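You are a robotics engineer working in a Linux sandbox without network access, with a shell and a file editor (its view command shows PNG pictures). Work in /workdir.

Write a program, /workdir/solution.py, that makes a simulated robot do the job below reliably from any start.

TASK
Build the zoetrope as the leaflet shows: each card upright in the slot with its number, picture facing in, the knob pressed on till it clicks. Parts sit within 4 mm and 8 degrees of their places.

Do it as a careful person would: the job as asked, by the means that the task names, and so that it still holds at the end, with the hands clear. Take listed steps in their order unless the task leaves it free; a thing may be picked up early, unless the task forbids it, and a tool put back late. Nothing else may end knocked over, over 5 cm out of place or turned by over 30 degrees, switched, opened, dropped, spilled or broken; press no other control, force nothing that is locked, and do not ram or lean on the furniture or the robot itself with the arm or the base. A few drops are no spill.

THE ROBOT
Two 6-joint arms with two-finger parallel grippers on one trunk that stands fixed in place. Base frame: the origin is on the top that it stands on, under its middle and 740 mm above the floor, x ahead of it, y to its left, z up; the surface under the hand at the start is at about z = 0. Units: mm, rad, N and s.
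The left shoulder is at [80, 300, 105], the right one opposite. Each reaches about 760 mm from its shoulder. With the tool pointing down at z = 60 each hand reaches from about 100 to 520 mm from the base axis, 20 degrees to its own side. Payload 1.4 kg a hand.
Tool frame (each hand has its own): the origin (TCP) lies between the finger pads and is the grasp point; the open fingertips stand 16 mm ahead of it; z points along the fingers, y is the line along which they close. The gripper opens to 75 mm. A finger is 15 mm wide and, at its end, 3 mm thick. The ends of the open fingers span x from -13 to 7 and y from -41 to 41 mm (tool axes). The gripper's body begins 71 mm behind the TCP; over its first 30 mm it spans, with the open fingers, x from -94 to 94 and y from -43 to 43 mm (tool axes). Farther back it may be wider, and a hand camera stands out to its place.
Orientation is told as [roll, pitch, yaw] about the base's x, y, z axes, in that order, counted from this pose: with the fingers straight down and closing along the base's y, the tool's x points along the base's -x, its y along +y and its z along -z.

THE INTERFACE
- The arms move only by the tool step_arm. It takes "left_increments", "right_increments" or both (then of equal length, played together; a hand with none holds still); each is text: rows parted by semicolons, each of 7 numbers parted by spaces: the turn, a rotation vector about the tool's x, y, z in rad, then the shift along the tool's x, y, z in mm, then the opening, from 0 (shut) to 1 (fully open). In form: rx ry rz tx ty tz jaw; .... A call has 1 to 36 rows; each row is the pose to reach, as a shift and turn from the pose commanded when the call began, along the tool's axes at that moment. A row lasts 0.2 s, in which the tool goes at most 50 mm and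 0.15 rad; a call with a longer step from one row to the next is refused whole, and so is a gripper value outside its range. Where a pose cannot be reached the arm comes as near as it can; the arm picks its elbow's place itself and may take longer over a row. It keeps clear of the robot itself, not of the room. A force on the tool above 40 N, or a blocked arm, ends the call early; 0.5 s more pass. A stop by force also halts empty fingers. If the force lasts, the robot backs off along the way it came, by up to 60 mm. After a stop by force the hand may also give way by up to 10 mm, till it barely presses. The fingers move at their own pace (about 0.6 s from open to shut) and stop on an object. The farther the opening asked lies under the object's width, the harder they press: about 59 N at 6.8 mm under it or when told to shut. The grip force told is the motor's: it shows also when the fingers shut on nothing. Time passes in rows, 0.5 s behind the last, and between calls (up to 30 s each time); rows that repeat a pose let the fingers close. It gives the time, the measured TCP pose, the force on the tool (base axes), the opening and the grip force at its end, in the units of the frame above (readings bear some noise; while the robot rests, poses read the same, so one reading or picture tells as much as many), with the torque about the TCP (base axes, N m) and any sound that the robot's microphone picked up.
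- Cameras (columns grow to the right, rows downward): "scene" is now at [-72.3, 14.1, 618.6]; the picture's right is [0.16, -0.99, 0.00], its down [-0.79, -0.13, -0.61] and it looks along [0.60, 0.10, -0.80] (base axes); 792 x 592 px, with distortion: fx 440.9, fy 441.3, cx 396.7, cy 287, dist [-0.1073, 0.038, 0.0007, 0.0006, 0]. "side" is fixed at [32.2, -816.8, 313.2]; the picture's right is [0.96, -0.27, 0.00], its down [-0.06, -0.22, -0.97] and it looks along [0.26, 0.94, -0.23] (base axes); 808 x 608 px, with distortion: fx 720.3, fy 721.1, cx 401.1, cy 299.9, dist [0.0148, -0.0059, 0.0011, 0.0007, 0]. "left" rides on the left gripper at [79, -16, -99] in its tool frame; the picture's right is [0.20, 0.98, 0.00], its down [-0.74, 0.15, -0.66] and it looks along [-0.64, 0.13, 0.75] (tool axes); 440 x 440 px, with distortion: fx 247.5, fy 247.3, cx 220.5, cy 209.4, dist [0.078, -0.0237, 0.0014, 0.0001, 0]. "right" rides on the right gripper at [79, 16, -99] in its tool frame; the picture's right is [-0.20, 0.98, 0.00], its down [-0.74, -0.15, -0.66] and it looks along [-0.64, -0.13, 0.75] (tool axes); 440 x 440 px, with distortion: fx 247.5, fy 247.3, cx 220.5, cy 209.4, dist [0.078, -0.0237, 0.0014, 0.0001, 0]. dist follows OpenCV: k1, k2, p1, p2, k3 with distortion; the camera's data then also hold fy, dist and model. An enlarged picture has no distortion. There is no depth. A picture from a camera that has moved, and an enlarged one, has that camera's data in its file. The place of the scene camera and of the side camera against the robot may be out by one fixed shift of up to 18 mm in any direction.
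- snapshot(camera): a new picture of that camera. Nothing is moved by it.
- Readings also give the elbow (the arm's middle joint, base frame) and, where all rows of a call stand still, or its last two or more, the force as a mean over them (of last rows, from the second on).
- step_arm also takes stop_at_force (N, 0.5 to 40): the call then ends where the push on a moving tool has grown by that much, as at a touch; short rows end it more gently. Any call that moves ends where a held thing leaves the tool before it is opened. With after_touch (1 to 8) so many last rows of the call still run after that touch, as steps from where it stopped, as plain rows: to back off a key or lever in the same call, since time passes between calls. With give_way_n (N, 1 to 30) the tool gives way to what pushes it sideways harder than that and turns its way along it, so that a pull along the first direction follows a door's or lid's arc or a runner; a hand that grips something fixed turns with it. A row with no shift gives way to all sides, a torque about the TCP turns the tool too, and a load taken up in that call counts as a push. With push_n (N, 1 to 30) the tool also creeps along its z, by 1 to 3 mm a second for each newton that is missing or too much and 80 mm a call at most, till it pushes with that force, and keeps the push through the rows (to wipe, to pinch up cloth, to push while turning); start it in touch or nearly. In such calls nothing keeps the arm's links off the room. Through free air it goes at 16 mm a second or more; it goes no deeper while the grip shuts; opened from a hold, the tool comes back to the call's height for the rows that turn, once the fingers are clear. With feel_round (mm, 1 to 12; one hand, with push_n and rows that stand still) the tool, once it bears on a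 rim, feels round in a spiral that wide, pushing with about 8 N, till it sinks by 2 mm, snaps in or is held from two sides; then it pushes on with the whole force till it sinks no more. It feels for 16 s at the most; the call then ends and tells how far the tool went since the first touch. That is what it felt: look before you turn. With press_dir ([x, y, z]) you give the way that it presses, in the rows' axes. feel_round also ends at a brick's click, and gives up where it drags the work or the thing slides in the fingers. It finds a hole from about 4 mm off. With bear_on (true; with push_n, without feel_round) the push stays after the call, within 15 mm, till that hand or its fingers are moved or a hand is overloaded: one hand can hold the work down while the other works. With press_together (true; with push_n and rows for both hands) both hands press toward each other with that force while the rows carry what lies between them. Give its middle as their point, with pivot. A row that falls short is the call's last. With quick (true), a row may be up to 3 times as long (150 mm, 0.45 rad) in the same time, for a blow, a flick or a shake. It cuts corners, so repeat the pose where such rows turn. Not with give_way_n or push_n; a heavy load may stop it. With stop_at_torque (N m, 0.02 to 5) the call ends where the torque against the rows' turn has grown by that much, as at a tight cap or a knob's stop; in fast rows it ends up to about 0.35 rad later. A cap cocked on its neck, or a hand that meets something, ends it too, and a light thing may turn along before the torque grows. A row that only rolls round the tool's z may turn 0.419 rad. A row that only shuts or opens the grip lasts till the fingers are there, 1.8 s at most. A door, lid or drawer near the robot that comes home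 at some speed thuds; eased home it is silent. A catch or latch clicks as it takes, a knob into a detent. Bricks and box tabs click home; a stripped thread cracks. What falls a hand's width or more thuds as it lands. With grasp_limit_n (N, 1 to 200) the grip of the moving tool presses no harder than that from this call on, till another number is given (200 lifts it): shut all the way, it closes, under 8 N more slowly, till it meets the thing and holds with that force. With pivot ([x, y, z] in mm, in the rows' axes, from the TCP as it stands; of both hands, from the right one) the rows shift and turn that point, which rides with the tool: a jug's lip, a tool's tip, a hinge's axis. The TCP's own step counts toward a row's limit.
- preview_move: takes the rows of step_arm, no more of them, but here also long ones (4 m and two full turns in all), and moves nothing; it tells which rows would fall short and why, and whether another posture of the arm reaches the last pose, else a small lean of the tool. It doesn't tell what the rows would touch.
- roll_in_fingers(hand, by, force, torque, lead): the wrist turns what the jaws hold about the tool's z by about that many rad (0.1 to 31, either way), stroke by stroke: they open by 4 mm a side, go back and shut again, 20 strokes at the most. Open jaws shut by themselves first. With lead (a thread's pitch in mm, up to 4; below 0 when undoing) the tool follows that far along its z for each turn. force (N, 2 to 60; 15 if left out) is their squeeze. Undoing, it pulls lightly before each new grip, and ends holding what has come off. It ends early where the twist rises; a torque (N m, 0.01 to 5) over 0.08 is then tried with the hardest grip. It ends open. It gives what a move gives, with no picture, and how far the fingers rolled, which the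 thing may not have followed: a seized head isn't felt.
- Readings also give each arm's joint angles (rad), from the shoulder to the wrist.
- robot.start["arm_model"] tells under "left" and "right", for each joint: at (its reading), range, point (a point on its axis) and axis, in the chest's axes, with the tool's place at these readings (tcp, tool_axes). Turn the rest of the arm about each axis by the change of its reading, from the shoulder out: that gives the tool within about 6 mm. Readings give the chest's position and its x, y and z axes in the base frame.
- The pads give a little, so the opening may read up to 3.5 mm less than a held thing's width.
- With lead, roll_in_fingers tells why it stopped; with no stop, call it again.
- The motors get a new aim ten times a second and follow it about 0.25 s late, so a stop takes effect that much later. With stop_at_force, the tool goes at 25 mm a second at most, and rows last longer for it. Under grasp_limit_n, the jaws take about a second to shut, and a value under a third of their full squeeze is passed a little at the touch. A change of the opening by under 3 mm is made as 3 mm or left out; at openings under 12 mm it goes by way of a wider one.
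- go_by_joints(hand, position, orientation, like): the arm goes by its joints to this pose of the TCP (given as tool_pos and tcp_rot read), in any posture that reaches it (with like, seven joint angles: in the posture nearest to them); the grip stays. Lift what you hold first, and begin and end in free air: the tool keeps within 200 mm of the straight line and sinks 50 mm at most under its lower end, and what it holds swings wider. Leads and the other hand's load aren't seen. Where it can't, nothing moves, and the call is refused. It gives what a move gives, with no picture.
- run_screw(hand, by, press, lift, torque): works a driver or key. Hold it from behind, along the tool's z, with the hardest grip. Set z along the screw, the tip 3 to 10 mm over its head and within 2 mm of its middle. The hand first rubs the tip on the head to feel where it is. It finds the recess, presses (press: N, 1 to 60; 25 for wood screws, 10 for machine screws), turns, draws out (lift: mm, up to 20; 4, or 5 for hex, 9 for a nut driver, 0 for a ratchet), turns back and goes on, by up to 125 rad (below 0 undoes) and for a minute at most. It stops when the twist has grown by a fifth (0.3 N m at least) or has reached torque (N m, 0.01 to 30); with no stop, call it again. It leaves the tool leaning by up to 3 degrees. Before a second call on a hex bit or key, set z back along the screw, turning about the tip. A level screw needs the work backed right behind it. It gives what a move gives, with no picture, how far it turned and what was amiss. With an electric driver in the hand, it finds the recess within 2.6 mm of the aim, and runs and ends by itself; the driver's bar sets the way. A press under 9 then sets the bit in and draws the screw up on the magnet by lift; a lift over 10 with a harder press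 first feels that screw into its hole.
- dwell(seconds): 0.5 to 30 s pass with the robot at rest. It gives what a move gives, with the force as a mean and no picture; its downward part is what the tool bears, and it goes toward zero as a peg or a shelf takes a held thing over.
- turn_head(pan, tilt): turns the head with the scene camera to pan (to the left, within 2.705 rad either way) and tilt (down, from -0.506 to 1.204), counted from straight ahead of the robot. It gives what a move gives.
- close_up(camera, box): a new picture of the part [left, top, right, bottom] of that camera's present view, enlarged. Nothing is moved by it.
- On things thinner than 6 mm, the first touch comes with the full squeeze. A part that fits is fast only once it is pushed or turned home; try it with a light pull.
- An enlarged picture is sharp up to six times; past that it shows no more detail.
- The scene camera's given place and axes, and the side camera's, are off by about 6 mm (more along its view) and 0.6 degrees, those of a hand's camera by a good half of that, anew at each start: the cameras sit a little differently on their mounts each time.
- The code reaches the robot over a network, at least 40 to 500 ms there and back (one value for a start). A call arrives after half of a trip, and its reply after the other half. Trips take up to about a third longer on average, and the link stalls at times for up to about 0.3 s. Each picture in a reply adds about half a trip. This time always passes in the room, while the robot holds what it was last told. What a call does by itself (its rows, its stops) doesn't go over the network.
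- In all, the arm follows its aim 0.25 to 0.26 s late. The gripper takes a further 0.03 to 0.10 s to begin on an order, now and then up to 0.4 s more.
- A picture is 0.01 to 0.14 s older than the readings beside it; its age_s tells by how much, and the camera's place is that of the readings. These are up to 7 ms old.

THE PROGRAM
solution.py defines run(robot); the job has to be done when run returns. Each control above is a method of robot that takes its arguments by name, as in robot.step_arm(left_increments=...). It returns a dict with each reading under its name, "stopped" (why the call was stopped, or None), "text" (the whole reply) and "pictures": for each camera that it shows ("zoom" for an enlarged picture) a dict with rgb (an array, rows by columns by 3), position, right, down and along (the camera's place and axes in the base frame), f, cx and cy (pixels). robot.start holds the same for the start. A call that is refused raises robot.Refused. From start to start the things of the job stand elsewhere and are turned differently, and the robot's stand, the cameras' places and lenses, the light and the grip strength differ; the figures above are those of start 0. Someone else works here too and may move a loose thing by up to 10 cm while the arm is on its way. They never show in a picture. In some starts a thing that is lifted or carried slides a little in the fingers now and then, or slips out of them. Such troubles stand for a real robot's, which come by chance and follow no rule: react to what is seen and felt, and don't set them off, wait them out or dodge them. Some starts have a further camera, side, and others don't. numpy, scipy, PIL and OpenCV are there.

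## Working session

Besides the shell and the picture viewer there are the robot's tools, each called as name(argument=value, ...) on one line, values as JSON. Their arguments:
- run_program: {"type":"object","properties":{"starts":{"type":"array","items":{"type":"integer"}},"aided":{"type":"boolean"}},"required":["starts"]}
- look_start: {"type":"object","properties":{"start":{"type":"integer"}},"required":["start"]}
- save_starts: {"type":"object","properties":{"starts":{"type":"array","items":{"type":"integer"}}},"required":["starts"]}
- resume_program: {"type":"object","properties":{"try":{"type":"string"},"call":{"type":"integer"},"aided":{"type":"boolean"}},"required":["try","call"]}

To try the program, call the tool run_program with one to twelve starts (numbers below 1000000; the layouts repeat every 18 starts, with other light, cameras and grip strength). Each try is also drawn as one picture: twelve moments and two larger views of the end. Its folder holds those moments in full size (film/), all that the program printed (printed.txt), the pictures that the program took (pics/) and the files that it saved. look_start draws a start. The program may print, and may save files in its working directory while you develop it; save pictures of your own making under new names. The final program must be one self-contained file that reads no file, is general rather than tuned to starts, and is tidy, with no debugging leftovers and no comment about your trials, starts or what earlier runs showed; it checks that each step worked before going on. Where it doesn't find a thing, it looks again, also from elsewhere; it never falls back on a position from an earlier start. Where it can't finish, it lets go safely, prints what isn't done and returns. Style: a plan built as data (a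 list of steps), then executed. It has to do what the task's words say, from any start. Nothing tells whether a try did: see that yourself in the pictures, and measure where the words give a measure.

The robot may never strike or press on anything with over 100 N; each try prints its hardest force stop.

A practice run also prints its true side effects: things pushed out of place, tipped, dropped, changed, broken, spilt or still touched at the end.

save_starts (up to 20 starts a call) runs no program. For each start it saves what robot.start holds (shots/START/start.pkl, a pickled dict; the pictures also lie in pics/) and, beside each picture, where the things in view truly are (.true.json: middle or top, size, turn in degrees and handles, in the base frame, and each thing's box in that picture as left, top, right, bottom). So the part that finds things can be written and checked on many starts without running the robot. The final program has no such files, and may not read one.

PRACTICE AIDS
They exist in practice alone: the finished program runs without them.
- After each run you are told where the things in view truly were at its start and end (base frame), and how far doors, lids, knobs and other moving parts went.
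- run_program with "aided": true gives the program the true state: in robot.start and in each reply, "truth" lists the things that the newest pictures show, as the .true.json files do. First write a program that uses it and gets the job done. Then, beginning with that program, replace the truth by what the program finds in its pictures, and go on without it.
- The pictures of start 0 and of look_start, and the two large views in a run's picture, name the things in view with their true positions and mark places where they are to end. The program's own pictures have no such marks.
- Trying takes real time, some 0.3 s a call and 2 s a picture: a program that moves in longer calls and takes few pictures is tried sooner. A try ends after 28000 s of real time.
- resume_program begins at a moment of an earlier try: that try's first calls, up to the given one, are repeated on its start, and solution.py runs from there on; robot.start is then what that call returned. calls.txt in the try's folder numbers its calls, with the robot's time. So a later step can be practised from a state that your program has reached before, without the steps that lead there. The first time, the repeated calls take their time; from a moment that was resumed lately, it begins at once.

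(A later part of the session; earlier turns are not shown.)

run_program(starts=[0], aided=true)

```text
start 0: the program ran to its end; ended at 6 s after 16 calls; force stops 0; side effects: none; picture: runs/002_start0/film.png
truly, at the start (base frame, mm): bearing collar middle [144.0, 96.0, 6.0], turned -127.0 degrees; slotted disc middle [237.0, 359.0, 27.0], turned 148.0 degrees; spacer sleeve middle [509.0, 364.0, 26.0], turned 141.0 degrees; picture card middle [260.0, -105.0, 41.0], turned -90.0 degrees; picture card middle [260.0, -177.0, 41.0], turned -90.0 degrees; picture card middle [260.0, -249.0, 41.0], turned -90.0 degrees; picture card middle [260.0, -321.0, 41.0], turned -90.0 degrees; picture card middle [355.0, -105.0, 41.0], turned -90.0 degrees; picture card middle [355.0, -177.0, 41.0], turned -90.0 degrees; picture card middle [355.0, -249.0, 41.0], turned -90.0 degrees; picture card middle [355.0, -321.0, 41.0], turned -90.0 degrees; picture card middle [450.0, -105.0, 41.0], turned -90.0 degrees; picture card middle [450.0, -177.0, 41.0], turned -90.0 degrees; picture card middle [450.0, -249.0, 41.0], turned -90.0 degrees; picture card middle [450.0, -321.0, 41.0], turned -90.0 degrees; top ring middle [435.0, 220.0, 22.0], turned -90.0 degrees
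truly, at the end (base frame, mm): bearing collar middle [144.0, 96.0, 6.0], turned -127.0 degrees; slotted disc middle [237.0, 359.0, 27.0], turned 148.0 degrees; spacer sleeve middle [509.0, 364.0, 26.0], turned 141.0 degrees; picture card middle [260.0, -105.0, 41.0], turned -90.0 degrees; picture card middle [260.0, -177.0, 41.0], turned -90.0 degrees; picture card middle [260.0, -249.0, 41.0], turned -90.0 degrees; picture card middle [260.0, -321.0, 41.0], turned -90.0 degrees; picture card middle [355.0, -105.0, 41.0], turned -90.0 degrees; picture card middle [355.0, -177.0, 41.0], turned -90.0 degrees; picture card middle [355.0, -249.0, 41.0], turned -90.0 degrees; picture card middle [355.0, -321.0, 41.0], turned -90.0 degrees; picture card middle [450.0, -105.0, 41.0], turned -90.0 degrees; picture card middle [450.0, -177.0, 41.0], turned -90.0 degrees; picture card middle [450.0, -249.0, 41.0], turned -90.0 degrees; picture card middle [450.0, -321.0, 41.0], turned -90.0 degrees; top ring middle [435.0, 220.0, 22.0], turned -90.0 degrees
ches the last pose from here) ['stopped', 'text', 'left hand would fall short', 'truth', 'pictures']
time_s: 4.8
left_tool_pos: [400.2, 296.3, 145.3]
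left_tcp_rot: [-0.008, -0.015, 0.006]
left_ft_force: [-7.2, 0.0, -2.9]
left_mean force: [-6.29, -0.1, -2.78]
left_wrist_torque: [-0.01, -0.04, -0.02]
left_width: 75.2
left_grasp_force: 0.0
left_joint angles: [0.005, 0.438, 0.0, 1.206, 1.482, 1.562, 0.012]
left_elbow: [191.9, 299.1, 343.9]
right_tool_pos: [399.1, -296.7, 130.6]
right_tcp_rot: [0.007, -0.007, -0.005]
right_ft_force: [0.2, 0.0, 0.0]
right_mean force: [0.26, 0.0, -0.15]
right_wrist_torque: [0.03, -0.02, -0.02]
right_width: 75.2
right_grasp_force: 0.0
right_joint angles: [0.005, 0.433, 0.0, 1.274, 1.429, 1.564, 0.01]
right_elbow: [190.8, -299.0, 345.0]
chest position: [-0.2, -0.0, 104.8]
chest axes: [[1.0, 0.0, 0.0], [0.0, 1.0, 0.0], [0.0, 0.0, 1.0]]
head pan, tilt: [0.159, 0.92] ['stopped', 'text', 'time_s', 'left_tool_pos', 'left_tcp_rot', 'left_ft_force', 'left_mean force', 'left_wrist_torque', 'left_width', 'left_grasp_force', 'left_joint angles', 'left_elbow', 'right_tool_pos', 'right_tcp_rot', 'right_ft_force', 'right_mean force', 'right_wrist_torque', 'right_width', 'right_grasp_force', 'right_joint angles', 'right_elbow', 'chest position', 'chest axes', 'head pan, tilt', 'truth', 'pictures']
taken ['stopped', 'text', 'taken', 'truth', 'pictures']
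time_s: 6.3
left_tool_pos: [400.2, 296.3, 145.3]
left_tcp_rot: [-0.008, -0.015, 0.006]
left_ft_force: [-5.7, -0.6, -2.4]
left_wrist_torque: [0.0, 0.0, 0.0]
left_width: 75.2
left_grasp_force: 0.0
left_joint angles: [0.005, 0.438, 0.0, 1.206, 1.482, 1.562, 0.012]
left_elbow: [191.9, 299.1, 343.9]
right_tool_pos: [399.1, -296.7, 130.6]
right_tcp_rot: [0.007, -0.007, -0.005]
right_ft_force: [0.2, 0.2, -0.4]
right_wrist_torque: [-0.01, 0.01, 0.01]
right_width: 75.2
right_grasp_force: 0.1
right_joint angles: [0.005, 0.433, 0.0, 1.274, 1.429, 1.564, 0.01]
right_elbow: [190.8, -299.0, 345.0]
chest position: [-0.2, -0.0, 104.8]
chest axes: [[1.0, 0.0, 0.0], [0.0, 1.0, 0.0], [0.0, 0.0, 1.0]]
head pan, tilt: [0.002, 0.902] ['stopped', 'text', 'time_s', 'left_tool_pos', 'left_tcp_rot', 'left_ft_force', 'left_wrist_torque', 'left_width', 'left_grasp_force', 'left_joint angles', 'left_elbow', 'right_tool_pos', 'right_tcp_rot', 'right_ft_force', 'right_wrist_torque', 'right_width', 'right_grasp_force', 'right_joint angles', 'right_elbow', 'chest position', 'chest axes', 'head pan, tilt', 'truth', 'pictures'] []
```

```bash
cd /workdir; ls runs/* runs/002_start0/pics; cut -c1-420 runs/002_start0/printed.txt | head -60; cat runs/002_start0/calls.txt | cut -c1-150
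```

```text
runs/002_start0:
calls.txt
film
film.png
pics
printed.txt
solution.py

runs/002_start0/pics:
000_left.json
000_left.png
000_right.json
000_right.png
000_scene.json
000_scene.png
000_side.json
000_side.png
001_zoom.json
001_zoom.png
002_zoom.json
002_zoom.png
003_zoom.json
003_zoom.png
004_zoom.json
004_zoom.png
005_zoom.json
005_zoom.png
006_zoom.json
006_zoom.png
007_zoom.json
007_zoom.png
008_zoom.json
008_zoom.png
009_zoom.json
009_zoom.png
010_zoom.json
010_zoom.png
011_zoom.json
011_zoom.png
015_left.json
015_left.png
['Refused', '__class__', '__copy__', '__deepcopy__', '__delattr__', '__dict__', '__dir__', '__doc__', '__eq__', '__firstlineno__', '__format__', '__ge__', '__getattr__', '__getattribute__', '__getstate__', '__gt__', '__hash__', '__init__', '__init_subclass__', '__le__', '__lt__', '__module__', '__ne__', '__new__', '__reduce__', '__reduce_ex__', '__repr__', '__setattr__', '__sizeof__', '__static_attributes__', '__str_
{'position': array([-72.3,  14.1, 618.6]), 'right': array([ 0.1583, -0.9874,  0.    ]), 'down': array([-0.7857, -0.126 , -0.6057]), 'along': array([ 0.598 ,  0.0959, -0.7957]), 'f': 1225.6, 'cx': 217.5, 'cy': 690.4, 'age_s': 0.047, 'rgb': (588, 792, 3)} 0.6965024471282959
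2.78 times; it has an f, cx and cy of its own ['stopped', 'text', '2.78 times; it has an f, cx and cy of its own', 'truth', 'pictures']
{'position': array([-72.3,  14.1, 618.6]), 'right': array([ 0.1583, -0.9874,  0.    ]), 'down': array([-0.7857, -0.126 , -0.6057]), 'along': array([ 0.598 ,  0.0959, -0.7957]), 'f': 2468.1, 'cx': 377.2, 'cy': 1218.5, 'age_s': 0.025, 'rgb': (588, 792, 3)} 0.6834430694580078
5.60 times; it has an f, cx and cy of its own ['stopped', 'text', '5.60 times; it has an f, cx and cy of its own', 'truth', 'pictures']
{'position': array([-72.3,  14.1, 618.6]), 'right': array([ 0.1583, -0.9874,  0.    ]), 'down': array([-0.7857, -0.126 , -0.6057]), 'along': array([ 0.598 ,  0.0959, -0.7957]), 'f': 2412.2, 'cx': -243.9, 'cy': 1177.1, 'age_s': 0.046, 'rgb': (588, 792, 3)} 0.5780220031738281
5.47 times; it has an f, cx and cy of its own ['stopped', 'text', '5.47 times; it has an f, cx and cy of its own', 'truth', 'pictures']
{'position': array([-72.3,  14.1, 618.6]), 'right': array([ 0.1583, -0.9874,  0.    ]), 'down': array([-0.7857, -0.126 , -0.6057]), 'along': array([ 0.598 ,  0.0959, -0.7957]), 'f': 2537.8, 'cx': 406.3, 'cy': 858.2, 'age_s': 0.034, 'rgb': (588, 792, 3)} 0.6084914207458496
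5.76 times; it has an f, cx and cy of its own ['stopped', 'text', '5.76 times; it has an f, cx and cy of its own', 'truth', 'pictures']
{'position': array([-72.3,  14.1, 618.6]), 'right': array([ 0.1583, -0.9874,  0.    ]), 'down': array([-0.7857, -0.126 , -0.6057]), 'along': array([ 0.598 ,  0.0959, -0.7957]), 'f': 2498.1, 'cx': -231.0, 'cy': 825.9, 'age_s': 0.045, 'rgb': (588, 792, 3)} 0.5973196029663086
5.67 times; it has an f, cx and cy of its own ['stopped', 'text', '5.67 times; it has an f, cx and cy of its own', 'truth', 'pictures']
{'position': array([-72.3,  14.1, 618.6]), 'right': array([ 0.1583, -0.9874,  0.    ]), 'down': array([-0.7857, -0.126 , -0.6057]), 'along': array([ 0.598 ,  0.0959, -0.7957]), 'f': 2114.2, 'cx': 546.5, 'cy': -158.3, 'age_s': 0.053, 'rgb': (588, 792, 3)} 0.6899838447570801
4.80 times; it has an f, cx and cy of its own ['stopped', 'text', '4.80 times; it has an f, cx and cy of its own', 'truth', 'pictures']
{'position': array([-72.3,  14.1, 618.6]), 'right': array([ 0.1583, -0.9874,  0.    ]), 'down': array([-0.7857, -0.126 , -0.6057]), 'along': array([ 0.598 ,  0.0959, -0.7957]), 'f': 2455.4, 'cx': 209.0, 'cy': 262.8, 'age_s': 0.04, 'rgb': (588, 792, 3)} 0.6528286933898926
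5.57 times; it has an f, cx and cy of its own ['stopped', 'text', '5.57 times; it has an f, cx and cy of its own', 'truth', 'pictures']
{'position': array([-72.3,  14.1, 618.6]), 'right': array([ 0.1583, -0.9874,  0.    ]), 'down': array([-0.7857, -0.126 , -0.6057]), 'along': array([ 0.598 ,  0.0959, -0.7957]), 'f': 3020.3, 'cx': 823.0, 'cy': 498.0, 'age_s': 0.048, 'rgb': (588, 792, 3)} 0.6783134937286377
6.85 times; it has an f, cx and cy of its own ['stopped', 'text', '6.85 times; it has an f, cx and cy of its own', 'truth', 'pictures']
{'position': array([-72.3,  14.1, 618.6]), 'right': array([ 0.1583, -0.9874,  0.    ]), 'down': array([-0.7857, -0.126 , -0.6057]), 'along': array([ 0.598 ,  0.0959, -0.7957]), 'f': 2513.4, 'cx': 1339.2, 'cy': -17.0, 'age_s': 0.046, 'rgb': (588, 792, 3)} 0.6714129447937012
5.70 times; it has an f, cx and cy of its own ['stopped', 'text', '5.70 times; it has an f, cx and cy of its own', 'truth', 'pictures']
{'position': array([  32.2, -816.8,  313.2]), 'right': array([ 0.9642, -0.2653,  0.    ]), 'down': array([-0.06  , -0.2179, -0.9741]), 'along': array([ 0.2585,  0.9392, -0.226 ]), 'f': 2930.0, 'cx': 225.6, 'cy': 202.8, 'age_s': 0.089, 'rgb': (609, 808, 3)} 0.8575012683868408
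4.07 times; it has an f, cx and cy of its own ['stopped', 'text', '4.07 times; it has an f, cx and cy of its own', 'truth', 'pictures']
{'position': array([  32.2, -816.8,  313.2]), 'right': array([ 0.9642, -0.2653,  0.    ]), 'down': array([-0.06  , -0.2179, -0.9741]), 'along': array([ 0.2585,  0.9392, -0.226 ]), 'f': 3641.6, 'cx': -44.7, 'cy': -200.2, 'age_s': 0.063, 'rgb': (609, 808, 3)} 0.9299931526184082
5.06 times; it has an f, cx and cy of its own ['stopped', 'text', '5.06 times; it has an f, cx and cy of its own', 'truth', 'pictures']
[{'name': 'bearing collar', 'centre': [144.0, 96.0, 6.0], 'size': [24.0, 24.0, 12.0], 'yaw': -127.0, 'tilt': 0, 'foot_top_z': [0.0, 12.0]}, {'name': 'slotted disc', 'centre': [237.0, 359.0, 27.0], 'size': [155.0, 155.0, 34.0], 'yaw': 148.0, 'tilt': 0, 'foot_top_z': [10.0, 44.0]}, {'name': 'spacer sleeve', 'centre': [509.0, 364.0, 26.0], 'size': [18.0, 18.0, 33.0], 'yaw': 141.0, 'tilt': 0, 'foot_top_z': [10.0, 43.0]},
[{'name': 'bearing collar', 'centre': [144.0, 96.0, 6.0], 'size': [24.0, 24.0, 12.0], 'yaw': -127.0, 'tilt': 0, 'foot_top_z': [0.0, 12.0]}, {'name': 'slotted disc', 'centre': [237.0, 359.0, 27.0], 'size': [155.0, 155.0, 34.0], 'yaw': 148.0, 'tilt': 0, 'foot_top_z': [10.0, 44.0]}, {'name': 'spacer sleeve', 'centre': [509.0, 364.0, 26.0], 'size': [18.0, 18.0, 33.0], 'yaw': 141.0, 'tilt': 0, 'foot_top_z': [10.0, 43.0]},
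time_s: 3.4
left_tool_pos: [403.4, 296.1, 144.5]
left_tcp_rot: [-0.009, -0.028, 0.007]
left_ft_force: [-6.3, 0.7, -2.5]
left_wrist_torque: [0.01, -0.06, 0.03]
left_width: 75.2
left_grasp_force: 0.1
left_joint angles: [0.005, 0.438, 0.0, 1.208, 1.468, 1.562, 0.012]
left_elbow: [191.9, 299.1, 343.9]
right_tool_pos: [399.1, -296.7, 130.6]
right_tcp_rot: [0.007, -0.007, -0.005]
right_ft_force: [0.2, 0.2, -0.1]
right_wrist_torque: [0.0, -0.03, 0.01]
right_width: 75.2
right_grasp_force: 0.0
right_joint angles: [0.005, 0.433, 0.0, 1.274, 1.429, 1.564, 0.01]
right_elbow: [190.8, -299.0, 345.0]
left joints allow a turn about the tool's z of: [2.094, -2.094]
chest position: [-0.2, -0.0, 104.8]
chest axes: [[1.0, 0.0, 0.0], [0.0, 1.0, 0.0], [0.0, 0.0, 1.0]]
head pan, tilt: [0.159, 0.92] ['stopped', 'text', 'time_s', 'left_tool_pos', 'left_tcp_rot', 'left_ft_force', 'left_wrist_torque', 'left_width', 'left_grasp_force', 'left_joint angles', 'left_elbow', 'right_tool_pos', 'right_tcp_rot', 'right_ft_force', 'right_wrist_torque', 'right_width', 'right_grasp_force', 'right_joint angles', 'right_elbow', "left joints allow a turn about the tool's z of", 'chest position', 'che
left hand would fall short: row 1, 2 (row 1: joint 4 at its end (1 is at the shoulder); short by 10.0 mm and 0.0 rad; no clear posture reaches the last pose from here) ['stopped', 'text', 'left hand would fall short', 'truth', 'pictures']
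time_s: 4.8
left_tool_pos: [400.2, 296.3, 145.3]
left_tcp_rot: [-0.008, -0.015, 0.006]
left_ft_force: [-7.2, 0.0, -2.9]
left_mean force: [-6.29, -0.1, -2.78]
left_wrist_torque: [-0.01, -0.04, -0.02]
left_width: 75.2
left_grasp_force: 0.0
left_joint angles: [0.005, 0.438, 0.0, 1.206, 1.482, 1.562, 0.012]
left_elbow: [191.9, 299.1, 343.9]
right_tool_pos: [399.1, -296.7, 130.6]
right_tcp_rot: [0.007, -0.007, -0.005]
right_ft_force: [0.2, 0.0, 0.0]
1 0.1 s close_up
2 0.4 s close_up
3 0.7 s close_up
4 0.9 s close_up
5 1.1 s close_up
6 1.3 s close_up
7 1.5 s close_up
8 1.8 s close_up
9 2.0 s close_up
10 2.2 s close_up
11 2.5 s close_up
12 3.4 s step_arm
13 3.5 s preview_move
14 4.8 s dwell
15 5.0 s snapshot
16 6.3 s turn_head
```

```bash
cd /workdir; cat > mont.py <<'E'
import sys,cv2,numpy as np
def mont(ims,cols=2,w=792,labels=None):
    out=[]
    h=max(int(i.shape[0]*w/i.shape[1]) for i in ims)
    for k,i in enumerate(ims):
        j=cv2.resize(i,(w,int(i.shape[0]*w/i.shape[1])),interpolation=cv2.INTER_AREA if w<i.shape[1] else cv2.INTER_CUBIC)
        if j.ndim==2: j=cv2.cvtColor(j,cv2.COLOR_GRAY2BGR)
        c=np.zeros((h,w,3),np.uint8); c[:j.shape[0]]=j
        if labels: cv2.putText(c,str(labels[k]),(3,14),0,0.5,(0,255,0),1)
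        out.append(c)
    while len(out)%cols: out.append(np.zeros_like(out[0]))
    return np.vstack([np.hstack(out[i:i+cols]) for i in range(0,len(out),cols)])
if __name__=='__main__':
    o,cols,w=sys.argv[1],int(sys.argv[2]),int(sys.argv[3])
    fs=sys.argv[4:]
    cv2.imwrite(o,mont([cv2.imread(f) for f in fs],cols,w,[f.split('/')[-1][:-4] for f in fs]),[cv2.IMWRITE_JPEG_QUALITY,92])
E
P=runs/002_start0/pics; python3 mont.py v/a.jpg 2 792 $P/00{2,3,4,5}_zoom.png;  python3 mont.py v/b.jpg 3 660 $P/0{06,07,08,09,10,11}_zoom.png
```

```text
(no output)
```

View /workdir/v/a.jpg

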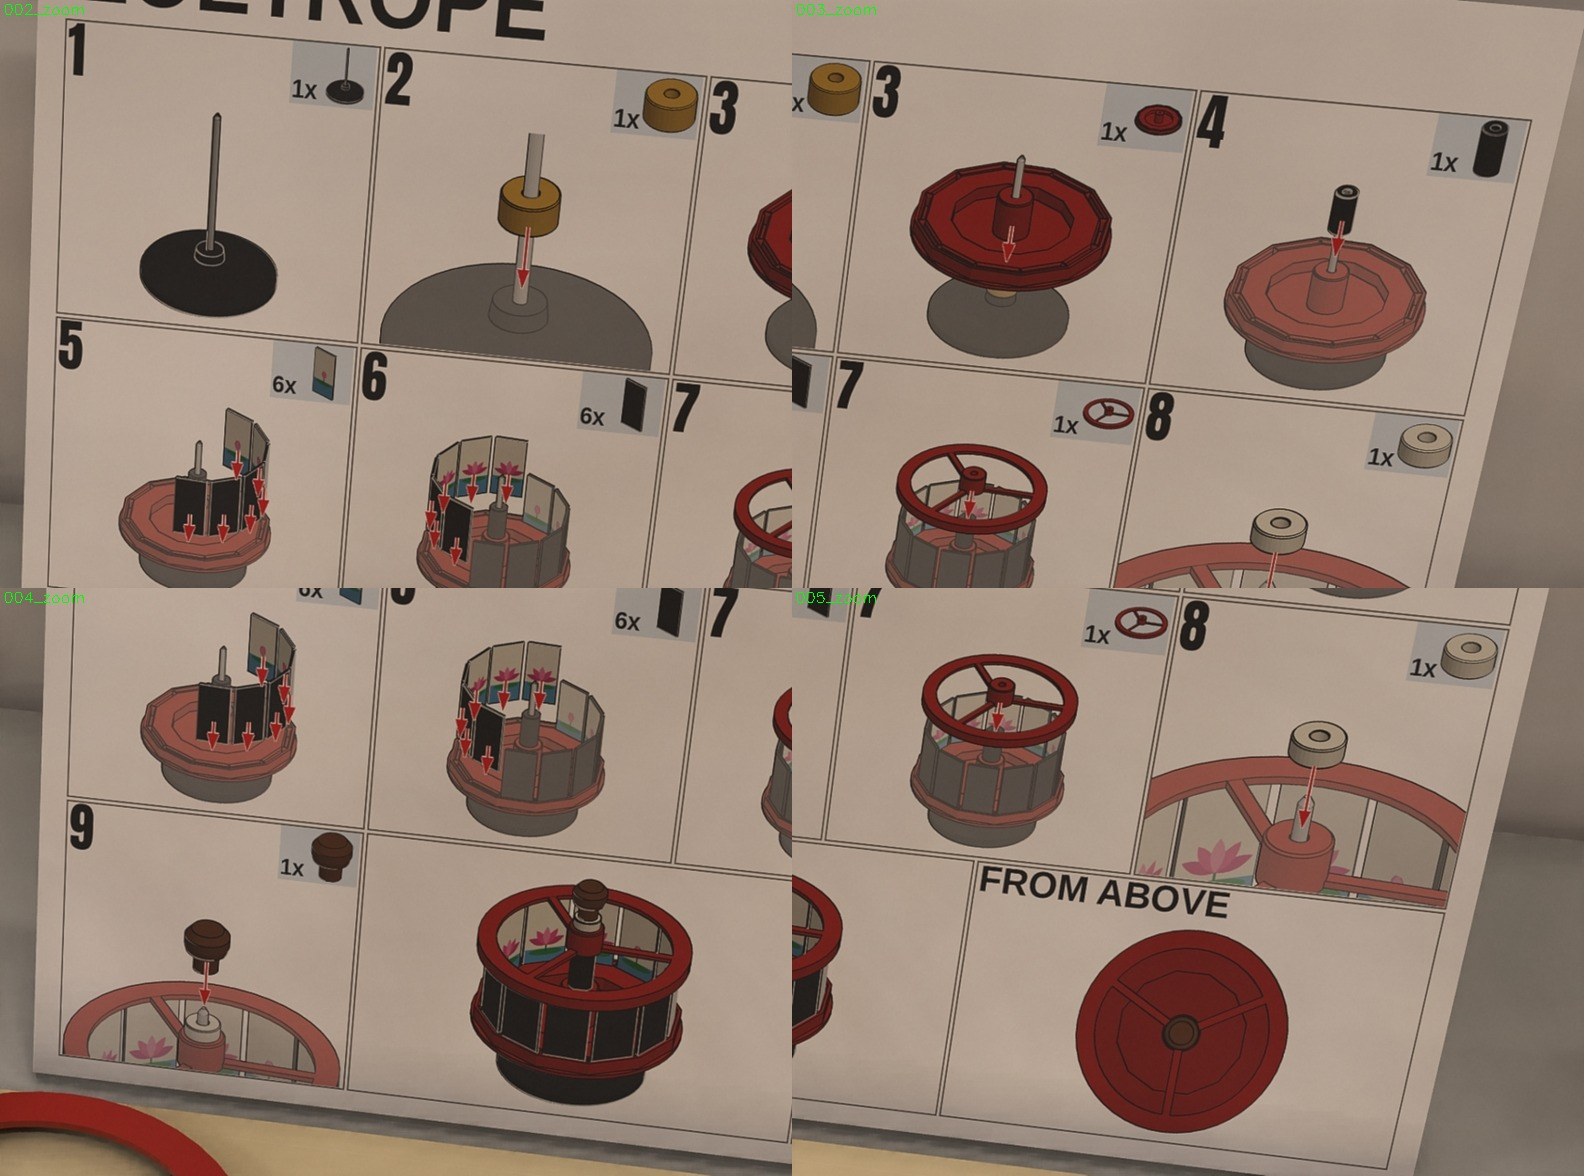

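View /workdir/v/b.jpg

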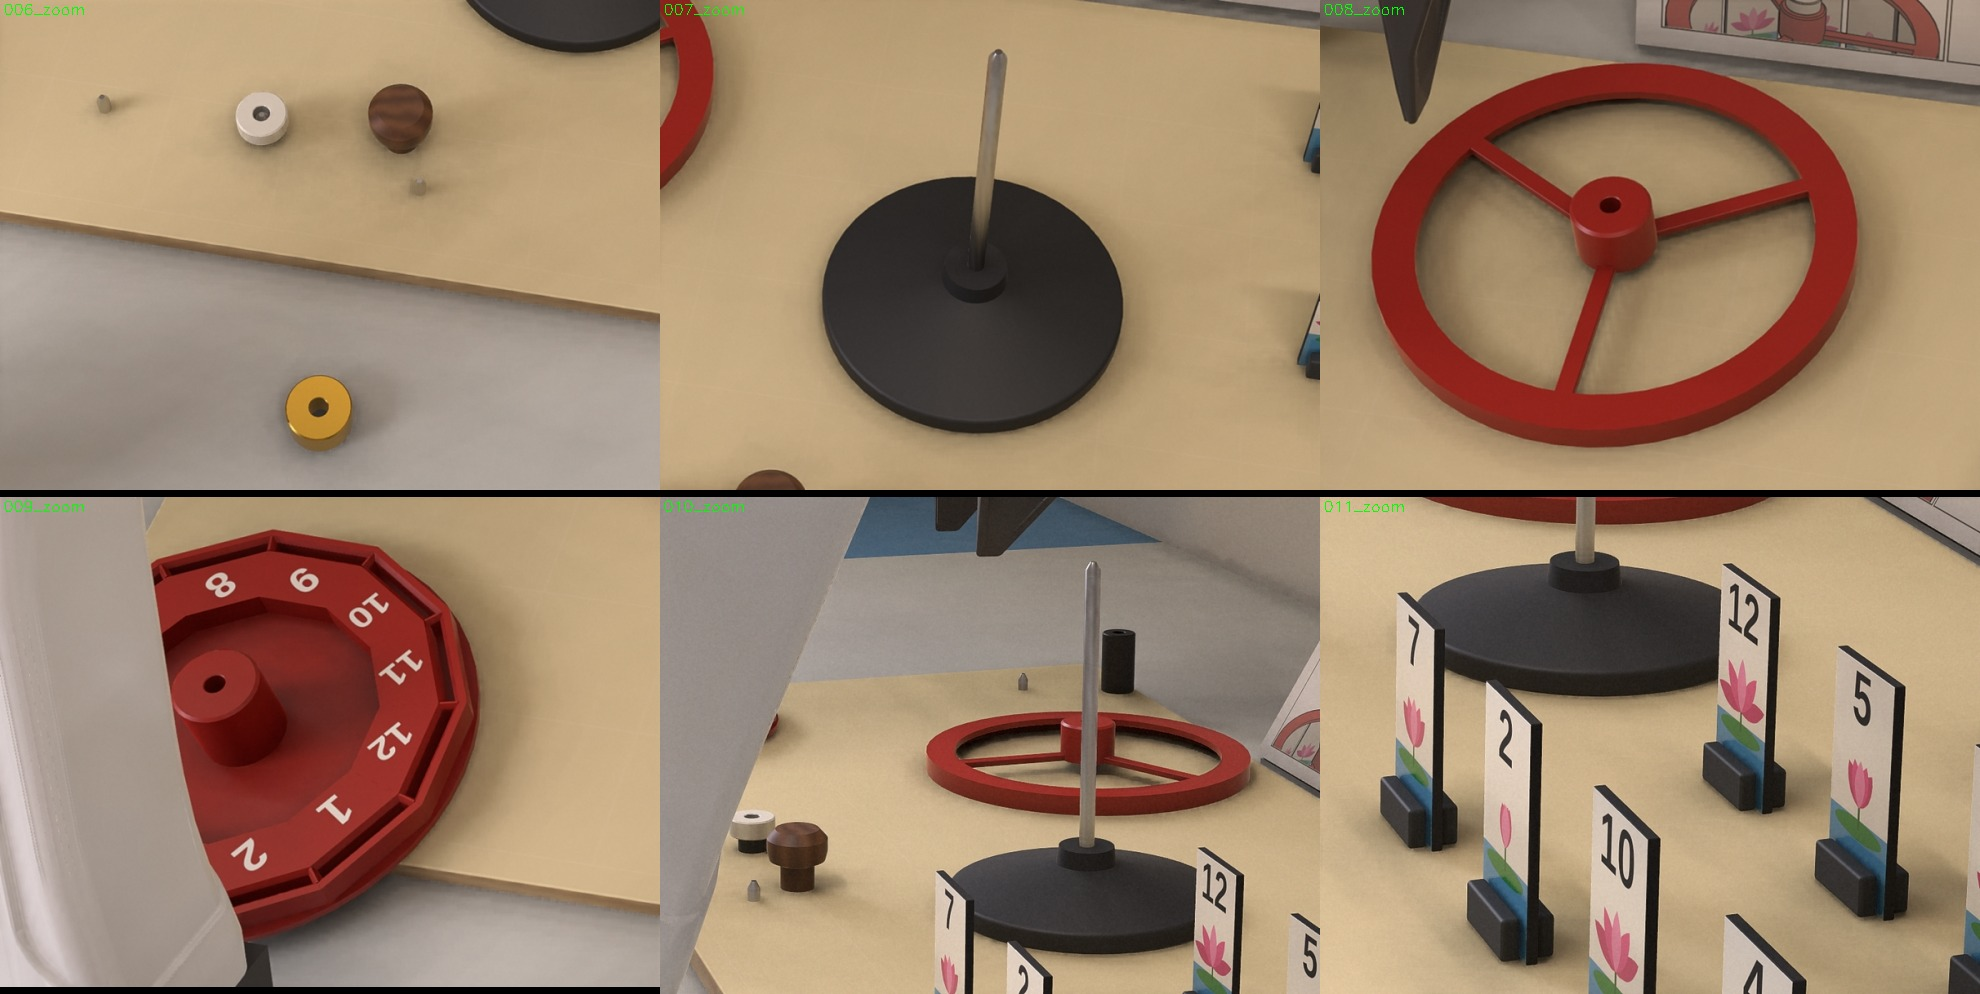

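```bash
cd /workdir; cat > t1.py <<'E'
import json,pickle,numpy as np,cv2,itertools
from scipy.optimize import least_squares
from scipy.spatial.transform import Rotation as Ro
np.set_printoptions(precision=1,suppress=True,linewidth=200)
def proj(p,R,t,X):
    Y=(X-t)@R
    K=np.array([[p['f'],0,p['cx']],[0,p['fy'],p['cy']],[0,0,1]])
    return cv2.projectPoints(Y,np.zeros(3),np.zeros(3),K,p['dist'])[0][:,0]
for cam in ['right','scene']:
  for i in range(18):
    d=pickle.load(open(f'shots/{i}/start.pkl','rb'))
    p=d['pictures'][cam]
    H,W=p['rgb'].shape[:2]
    T=[t for t in json.load(open(f'shots/{i}/pics/000_{cam}.true.json'))['things'] if t['name']=='picture card' and min(t['box'])>1 and t['box'][2]<W-2 and t['box'][3]<H-2]
    R0=np.array([p['right'],p['down'],p['along']]).T
    def res(x):
        r=[]
        for t in T:
            X=np.array(t['centre'])+np.array(list(itertools.product([-1.5,1.5],[-16,16],[-31,31])))
            u=proj(p,Ro.from_rotvec(x[:3]).as_matrix()@R0,p['position']+x[3:],X)
            r+=list(np.r_[u.min(0),u.max(0)]-t['box'])
        return r+list(x[3:]/100)
    if len(T)<3: print(i,'few'); continue
    s=least_squares(res,np.zeros(6))
    dR=Ro.from_rotvec(s.x[:3]).as_matrix()
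    tcp=np.array(d['right_tool_pos'])
    print(i,cam,len(T),'rot',np.degrees(s.x[:3]),'pos',s.x[3:],'tcp',dR@(tcp-p['position'])+p['position']+s.x[3:]-tcp,'rms %.2f'%np.std(s.fun),p['f'],p['dist'][:2].round(2).tolist(),p['position'],d['head pan, tilt'] if cam=='scene' else '', p.get('model'))
E
python3 t1.py
```

```text
Traceback (most recent call last):
  File "/workdir/t1.py", line 14, in <module>
    T=[t for t in json.load(open(f'shots/{i}/pics/000_{cam}.true.json'))['things'] if t['name']=='picture card' and min(t['box'])>1 and t['box'][2]<W-2 and t['box'][3]<H-2]
                                                                                                                        ~^^^^^^^
KeyError: 'box'
```

```bash
cd /workdir; sed -i "s/=='picture card' and/=='picture card' and 'box' in t and/" t1.py; python3 t1.py
```

```text
0 right 5 rot [-0.6 -1.1  1.2] pos [-0.9  2.3  0.7] tcp [1.3 3.  2.4] rms 1.49 247.5 [0.08, -0.02] [ 319.4 -280.   229.8]  radial
1 right 6 rot [-0.5 -0.2  0.7] pos [-5.5  0.1  4.1] tcp [-5.   0.2  4.5] rms 0.52 247.5 [0.08, -0.02] [ 320.  -280.2  229.4]  radial
2 right 4 rot [ 1.8 -0.6  2.2] pos [ 1.1 -2.3  3.5] tcp [2.7 3.9 3.9] rms 0.58 247.5 [0.08, -0.02] [ 319.5 -279.9  229.7]  radial
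3 right 5 rot [ 1.2  0.9 -5.4] pos [10.8  6.5  0.3] tcp [ 7.4  1.2 -1.3] rms 0.57 247.5 [0.08, -0.02] [ 319.9 -282.2  229.4]  radial
4 right 5 rot [-3.4  2.3  0.7] pos [3.6 4.8 2.1] tcp [-0.1 -0.3  0.2] rms 2.02 247.5 [0.08, -0.02] [ 320.1 -280.1  229.3]  radial
5 right 5 rot [-2.   3.3  4.7] pos [ 6.2 -0.5  5.1] tcp [1.6 2.3 1.2] rms 2.63 247.5 [0.08, -0.02] [ 319.7 -280.   229.4]  radial
6 right 5 rot [0.4 5.7 1.5] pos [-14.   -6.2  51. ] tcp [-23.8  -3.5  43.7] rms 4.46 247.5 [0.08, -0.02] [  79.4 -519.4  230.9]  radial
7 right 3 rot [-0.6 -1.9 -0.9] pos [-4.6  3.4 -1.6] tcp [-1.6  1.2  1.2] rms 0.44 247.5 [0.08, -0.02] [ 320.1 -280.1  229.5]  radial
8 right 5 rot [-0.3  1.9  5.2] pos [-1.1 -2.3  5.7] tcp [-3.3  4.3  3.1] rms 2.30 247.5 [0.08, -0.02] [ 319.5 -280.   229.6]  radial
9 right 5 rot [ 1.  -2.3 -2.6] pos [-5.1 -0.5 -1.3] tcp [-1.9 -2.5  1.8] rms 0.39 247.5 [0.08, -0.02] [ 319.2 -280.4  229.7]  radial
10 few
11 right 5 rot [-1.8  0.6  1.9] pos [0.1 2.3 0.9] tcp [-0.4  1.8  0.6] rms 2.77 247.5 [0.08, -0.02] [ 319.7 -279.7  229.5]  radial
12 right 5 rot [-2.4 -1.4  1.9] pos [ 1.2  0.6 -3.3] tcp [ 4.2 -0.8 -0.6] rms 2.14 247.5 [0.08, -0.02] [ 319.7 -279.7  229.4]  radial
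13 right 3 rot [ 0.1  2.  -1.7] pos [4.7 3.3 8.6] tcp [0.7 1.1 5.9] rms 0.24 247.5 [0.08, -0.02] [ 319.8 -280.   229.8]  radial
14 right 5 rot [-0.9  0.7 -1.9] pos [ 4.3  8.7 -2.8] tcp [ 2.4  4.4 -3.5] rms 0.55 247.5 [0.08, -0.02] [ 319.7 -280.3  229.3]  radial
15 right 5 rot [-0.4  0.9 -1.5] pos [-0.2  5.3 -0.8] tcp [-2.1  2.6 -1.9] rms 0.61 247.5 [0.08, -0.02] [ 319.7 -279.8  229.7]  radial
16 right 5 rot [ 1.2  2.8 -2.3] pos [8.1 3.5 7.1] tcp [2.4 2.5 3. ] rms 1.10 247.5 [0.08, -0.02] [ 319.6 -280.2  229.7]  radial
17 right 6 rot [ 0.3 -2.6 -3.7] pos [ 4.8  6.1 -8.6] tcp [ 8.   1.4 -5. ] rms 0.62 247.5 [0.08, -0.02] [ 319.6 -280.8  229.8]  radial
0 scene 12 rot [-0.   0.8 -0.1] pos [ 5.6  0.1 20.8] tcp [-2.2 -0.9 14.1] rms 0.54 440.9 [-0.11, 0.04] [-72.3  14.1 618.6] [0.159, 0.92] radial
1 scene 12 rot [-0.2  0.   0.6] pos [-4.1 -4.   6.5] tcp [-1.2 -0.8  7.5] rms 0.33 367.9 [-0.11, 0.04] [-76.3   3.  612.9] [0.037, 0.986] radial
2 scene 12 rot [ 0.1  0.8 -0.6] pos [ 7.6 11.2 12.2] tcp [-2.3  7.   5.2] rms 0.59 392.8 [-0.11, 0.04] [-82.4  22.1 609.8] [0.278, 1.023] radial
3 scene 12 rot [ 0.3  1.1 -0.2] pos [12.8 -7.  18.5] tcp [ 2.5 -6.3  8.1] rms 0.50 403.4 [-0.11, 0.04] [-74.4  12.  615.8] [0.138, 0.951] radial
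4 scene 12 rot [-0.   0.5 -1. ] pos [ 8.5 -3.1  3.1] tcp [ -1.6 -11.8  -1.2] rms 0.43 395.6 [-0.11, 0.04] [-80.5   6.4 609. ] [0.08, 1.033] radial
5 scene 12 rot [ 0.3  0.7 -0.3] pos [ 5.5  2.5 20.6] tcp [-2.5  2.9 12.8] rms 0.50 453.7 [-0.11, 0.04] [-71.1  15.3 620. ] [0.171, 0.902] radial
6 scene 12 rot [ 0.3 -0.5  0.1] pos [ 7.3 -2.2 16.6] tcp [12.3  0.5 16.3] rms 0.45 432.4 [-0.11, 0.04] [-78.9 -17.8 612.1] [-0.216, 0.995] radial
7 scene 12 rot [-0.3  0.2 -0.3] pos [-5.6  5.1 19.5] tcp [-9.2  0.3 19.3] rms 0.62 453.6 [-0.11, 0.04] [-69.8  24.7 624.5] [0.267, 0.855] radial
8 scene 12 rot [ 0.5  0.7 -0.2] pos [-7.2  0.6 20.2] tcp [-14.6   3.   11.9] rms 0.42 449.8 [-0.11, 0.04] [-67.3  17.1 625.3] [0.183, 0.846] radial
9 scene 12 rot [-0.4  0.7 -0.6] pos [  2.4 -12.1  19.2] tcp [ -6.7 -20.3  15.7] rms 0.41 418.3 [-0.11, 0.04] [-76.9  10.9 613. ] [0.131, 0.984] radial
10 scene 12 rot [ 0.  -0.6  0.7] pos [-18.   -0.2  12.4] tcp [-8.6  5.4 17.7] rms 0.37 341.9 [-0.11, 0.04] [-75.1  45.5 628.4] [0.492, 0.813] radial
11 scene 12 rot [ 0.1 -0.7 -1. ] pos [ 9.   3.3 19. ] tcp [ 9.8 -3.6 24.2] rms 0.46 379.9 [-0.11, 0.04] [-65.9  23.2 629.2] [0.243, 0.806] radial
12 scene 12 rot [-0.2  1.1  0.1] pos [ 4.3  1.4 13.9] tcp [-4.4 -0.2  6.4] rms 0.39 410.0 [-0.11, 0.04] [-78.1   5.9 611.3] [0.073, 1.005] radial
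13 scene 12 rot [-0.1  2.1 -0. ] pos [10.  11.7 40.2] tcp [-7.8 10.7 23.2] rms 2.16 370.0 [-0.11, 0.04] [-85.6   4.7 604.3] [0.065, 1.093] radial
14 scene 12 rot [ 0.3  0.7 -0.3] pos [ -7.7 -16.   25. ] tcp [-15.4 -16.   17.9] rms 0.41 378.6 [-0.11, 0.04] [-67.9  17.3 624.7] [0.185, 0.852] radial
15 scene 12 rot [-0.   0.5 -0.8] pos [ 12.2 -10.5  11.3] tcp [  4.  -17.4   7.7] rms 0.41 457.6 [-0.11, 0.04] [-77.4  13.1 612.7] [0.157, 0.988] radial
16 scene 12 rot [ 0.1  0.1 -0.5] pos [0.1 5.2 7.3] tcp [-3.7  1.9  5.5] rms 0.38 364.3 [-0.11, 0.04] [-89.2   6.2 601.6] [0.087, 1.131] radial
17 scene 12 rot [0.4 3.1 0.5] pos [26.1  3.5 53.5] tcp [ 1.3 10.8 26.6] rms 3.27 390.8 [-0.11, 0.04] [-72.1  -5.3 617.6] [-0.059, 0.93] radial
```

```bash
cd /workdir; cat > t2.py <<'E'
import pickle,numpy as np
from scipy.spatial.transform import Rotation as Ro
np.set_printoptions(precision=2,suppress=True,linewidth=200)
for i in range(18):
    d=pickle.load(open(f'shots/{i}/start.pkl','rb'))
    print(i,d['left_tool_pos'],d['left_tcp_rot'],d['right_tool_pos'],d['right_tcp_rot'],d['chest position'],d['pictures']['side']['position'])
for i in (0,6):
  d=pickle.load(open(f'shots/{i}/start.pkl','rb'))
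  for s in ['left','right']:
    m=d['arm_model'][s]
    q=np.array([0,0,0,np.pi/2,np.pi/2,np.pi/2,0])
    R=np.eye(3);t=np.zeros(3)
    o=[]
    for k in range(7):
        a=np.array(m['axis'][k]);p=np.array(m['point'][k])
        if k!=2:o.append(np.r_[R@p+t,R@a])
        if k==2: continue
        r=Ro.from_rotvec(a/np.linalg.norm(a)*(q[k]-m['at'][k])).as_matrix()
        t=t+R@(p-r@p);R=R@r
    print(np.array(o)); print(R@m['tcp']+t, (R@np.array(m['tool_axes']).T).round(4).tolist())
E
python3 t2.py
```

```text
0 [399.7, 296.1, 124.6] [-0.009, -0.007, 0.009] [399.1, -296.9, 130.6] [0.007, -0.007, -0.007] [-0.2, -0.0, 104.8] [  32.2 -816.8  313.2]
1 [399.0, 296.6, 131.3] [-0.009, -0.005, 0.009] [399.6, -296.8, 130.4] [0.007, -0.007, -0.008] [0.1, -0.0, 105.0] [ -824.  -1083.2   744.8]
2 [399.6, 296.3, 130.4] [-0.01, -0.007, 0.009] [399.2, -296.6, 130.4] [0.009, -0.007, -0.007] [-0.0, -0.1, 105.1] [ 127.8 -763.4  418.9]
3 [399.7, 296.3, 130.4] [-0.01, -0.009, 0.009] [399.6, -297.9, 130.6] [0.005, -0.009, 0.008] [-0.1, 0.0, 104.9] [-343.9 -985.5  429.4]
4 [399.6, 296.7, 132.2] [-0.009, -0.009, 0.009] [399.9, -296.6, 130.7] [0.009, -0.009, -0.007] [-0.2, 0.1, 105.0] [ 130.1 -816.6  329.7]
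5 [399.0, 296.7, 128.4] [-0.009, -0.007, 0.007] [399.6, -296.6, 130.4] [0.011, -0.007, -0.007] [0.1, 0.1, 105.0] [ 126.4 -804.1  345.1]
6 [399.1, 296.7, 130.4] [-0.007, -0.007, 0.007] [157.3, -537.0, 130.8] [0.004, 0.01, -0.012] [-0.2, -0.0, 104.9] [ 617.1 -888.8  496.5]
7 [396.9, 296.2, 131.6] [-0.009, 0.004, 0.009] [399.7, -296.7, 130.7] [0.009, -0.009, -0.006] [-0.1, 0.0, 104.9] [ -241.3 -1005.6   384.8]
8 [399.4, 296.0, 129.6] [-0.011, -0.009, 0.007] [399.3, -296.6, 130.3] [0.009, -0.007, -0.009] [-0.1, 0.0, 105.2] [ 79.  955.5 334.9]
9 [399.4, 296.1, 131.9] [-0.009, -0.007, 0.009] [399.0, -297.0, 130.6] [0.007, -0.007, -0.007] [-0.1, 0.1, 104.9] [ -265.3 -1045.3   369.5]
10 [398.9, 296.9, 126.7] [-0.009, -0.005, 0.009] [399.9, -296.8, 130.3] [0.007, -0.009, -0.007] [0.1, -0.1, 104.9] [-154.8 1061.5  415.1]
11 [399.6, 296.3, 115.1] [-0.008, -0.009, 0.005] [399.4, -296.8, 130.6] [0.009, -0.007, -0.009] [-0.2, 0.1, 105.2] [ -236.4 -1026.1   472.5]
12 [399.0, 296.7, 130.1] [-0.009, -0.007, 0.01] [399.4, -296.8, 130.7] [0.008, -0.007, -0.012] [0.1, 0.1, 105.0] [ 185.8 1231.6  455.6]
13 [399.1, 296.5, 134.2] [-0.009, -0.007, 0.009] [399.5, -297.0, 130.9] [0.007, -0.007, -0.009] [0.1, -0.1, 105.1] [-719.6  925.   599.3]
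14 [399.2, 296.5, 130.0] [-0.009, -0.007, 0.01] [399.3, -296.8, 130.4] [0.008, -0.007, -0.005] [0.1, 0.0, 105.0] [213.7 986.8 397.6]
15 [399.1, 296.9, 125.4] [-0.007, -0.007, 0.007] [399.2, -296.3, 130.7] [0.011, -0.005, -0.008] [0.1, -0.1, 105.0] [193.3 993.1 375.8]
16 [399.2, 296.4, 130.6] [-0.009, -0.007, 0.009] [399.3, -297.1, 130.8] [0.009, -0.007, -0.007] [-0.0, -0.1, 104.9] [  49.3 -788.5  476. ]
17 [399.5, 296.5, 130.4] [-0.01, -0.007, 0.005] [399.5, -297.2, 130.6] [0.007, -0.007, 0.0] [0.1, 0.0, 105.0] [ 265.4 -888.8  446.4]
[[ 60.   300.   -40.9    0.     0.    -1.  ]
 [ 80.   300.     0.     0.     1.     0.  ]
 [ 79.96 299.94 264.04   0.     1.     0.  ]
 [324.95 299.97 324.03   0.     1.     0.  ]
 [364.5  299.96 250.03   1.    -0.     0.  ]
 [325.04 299.98 214.73  -0.     0.     1.  ]]
[281.06 299.98  83.74] [[-1.0, -0.0, 0.0001], [0.0, 1.0, -0.0], [-0.0001, -0.0001, -1.0]]
[[  60.   -300.    -40.9     0.      0.      1.  ]
 [  80.   -299.99    0.      0.      1.      0.  ]
 [  80.   -300.01  263.99    0.      1.     -0.  ]
 [ 325.05 -300.    324.05    0.      1.     -0.  ]
 [ 364.55 -299.98  249.98   -1.      0.      0.  ]
 [ 325.01 -300.02  214.75   -0.     -0.     -1.  ]]
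[ 281.02 -300.02   83.74] [[-1.0, 0.0, -0.0001], [-0.0, 1.0, -0.0], [0.0, -0.0001, -1.0]]
[[ 60.   300.   -40.9    0.     0.    -1.  ]
 [ 80.   300.     0.     0.     1.     0.  ]
 [ 80.   299.94 264.08   0.     1.    -0.  ]
 [324.94 299.97 324.03   0.     1.    -0.  ]
 [364.46 299.96 250.07   1.    -0.     0.  ]
 [325.03 300.04 214.72  -0.    -0.     1.  ]]
[280.99 300.05  83.7 ] [[-1.0, 0.0, 0.0001], [-0.0, 1.0, 0.0], [-0.0001, -0.0, -1.0001]]
[[  60.   -300.    -40.9     0.      0.      1.  ]
 [  79.96 -299.97    0.     -0.      1.      0.  ]
 [  79.98 -299.96  264.07   -0.      1.      0.  ]
 [ 324.98 -299.92  324.02   -0.      1.     -0.  ]
 [ 364.49 -299.97  250.03   -1.     -0.      0.  ]
 [ 324.96 -299.99  214.72   -0.     -0.     -1.  ]]
[ 280.91 -300.07   83.79] [[-1.0, 0.0, -0.0001], [0.0001, 1.0, -0.0001], [0.0001, -0.0001, -1.0]]
```

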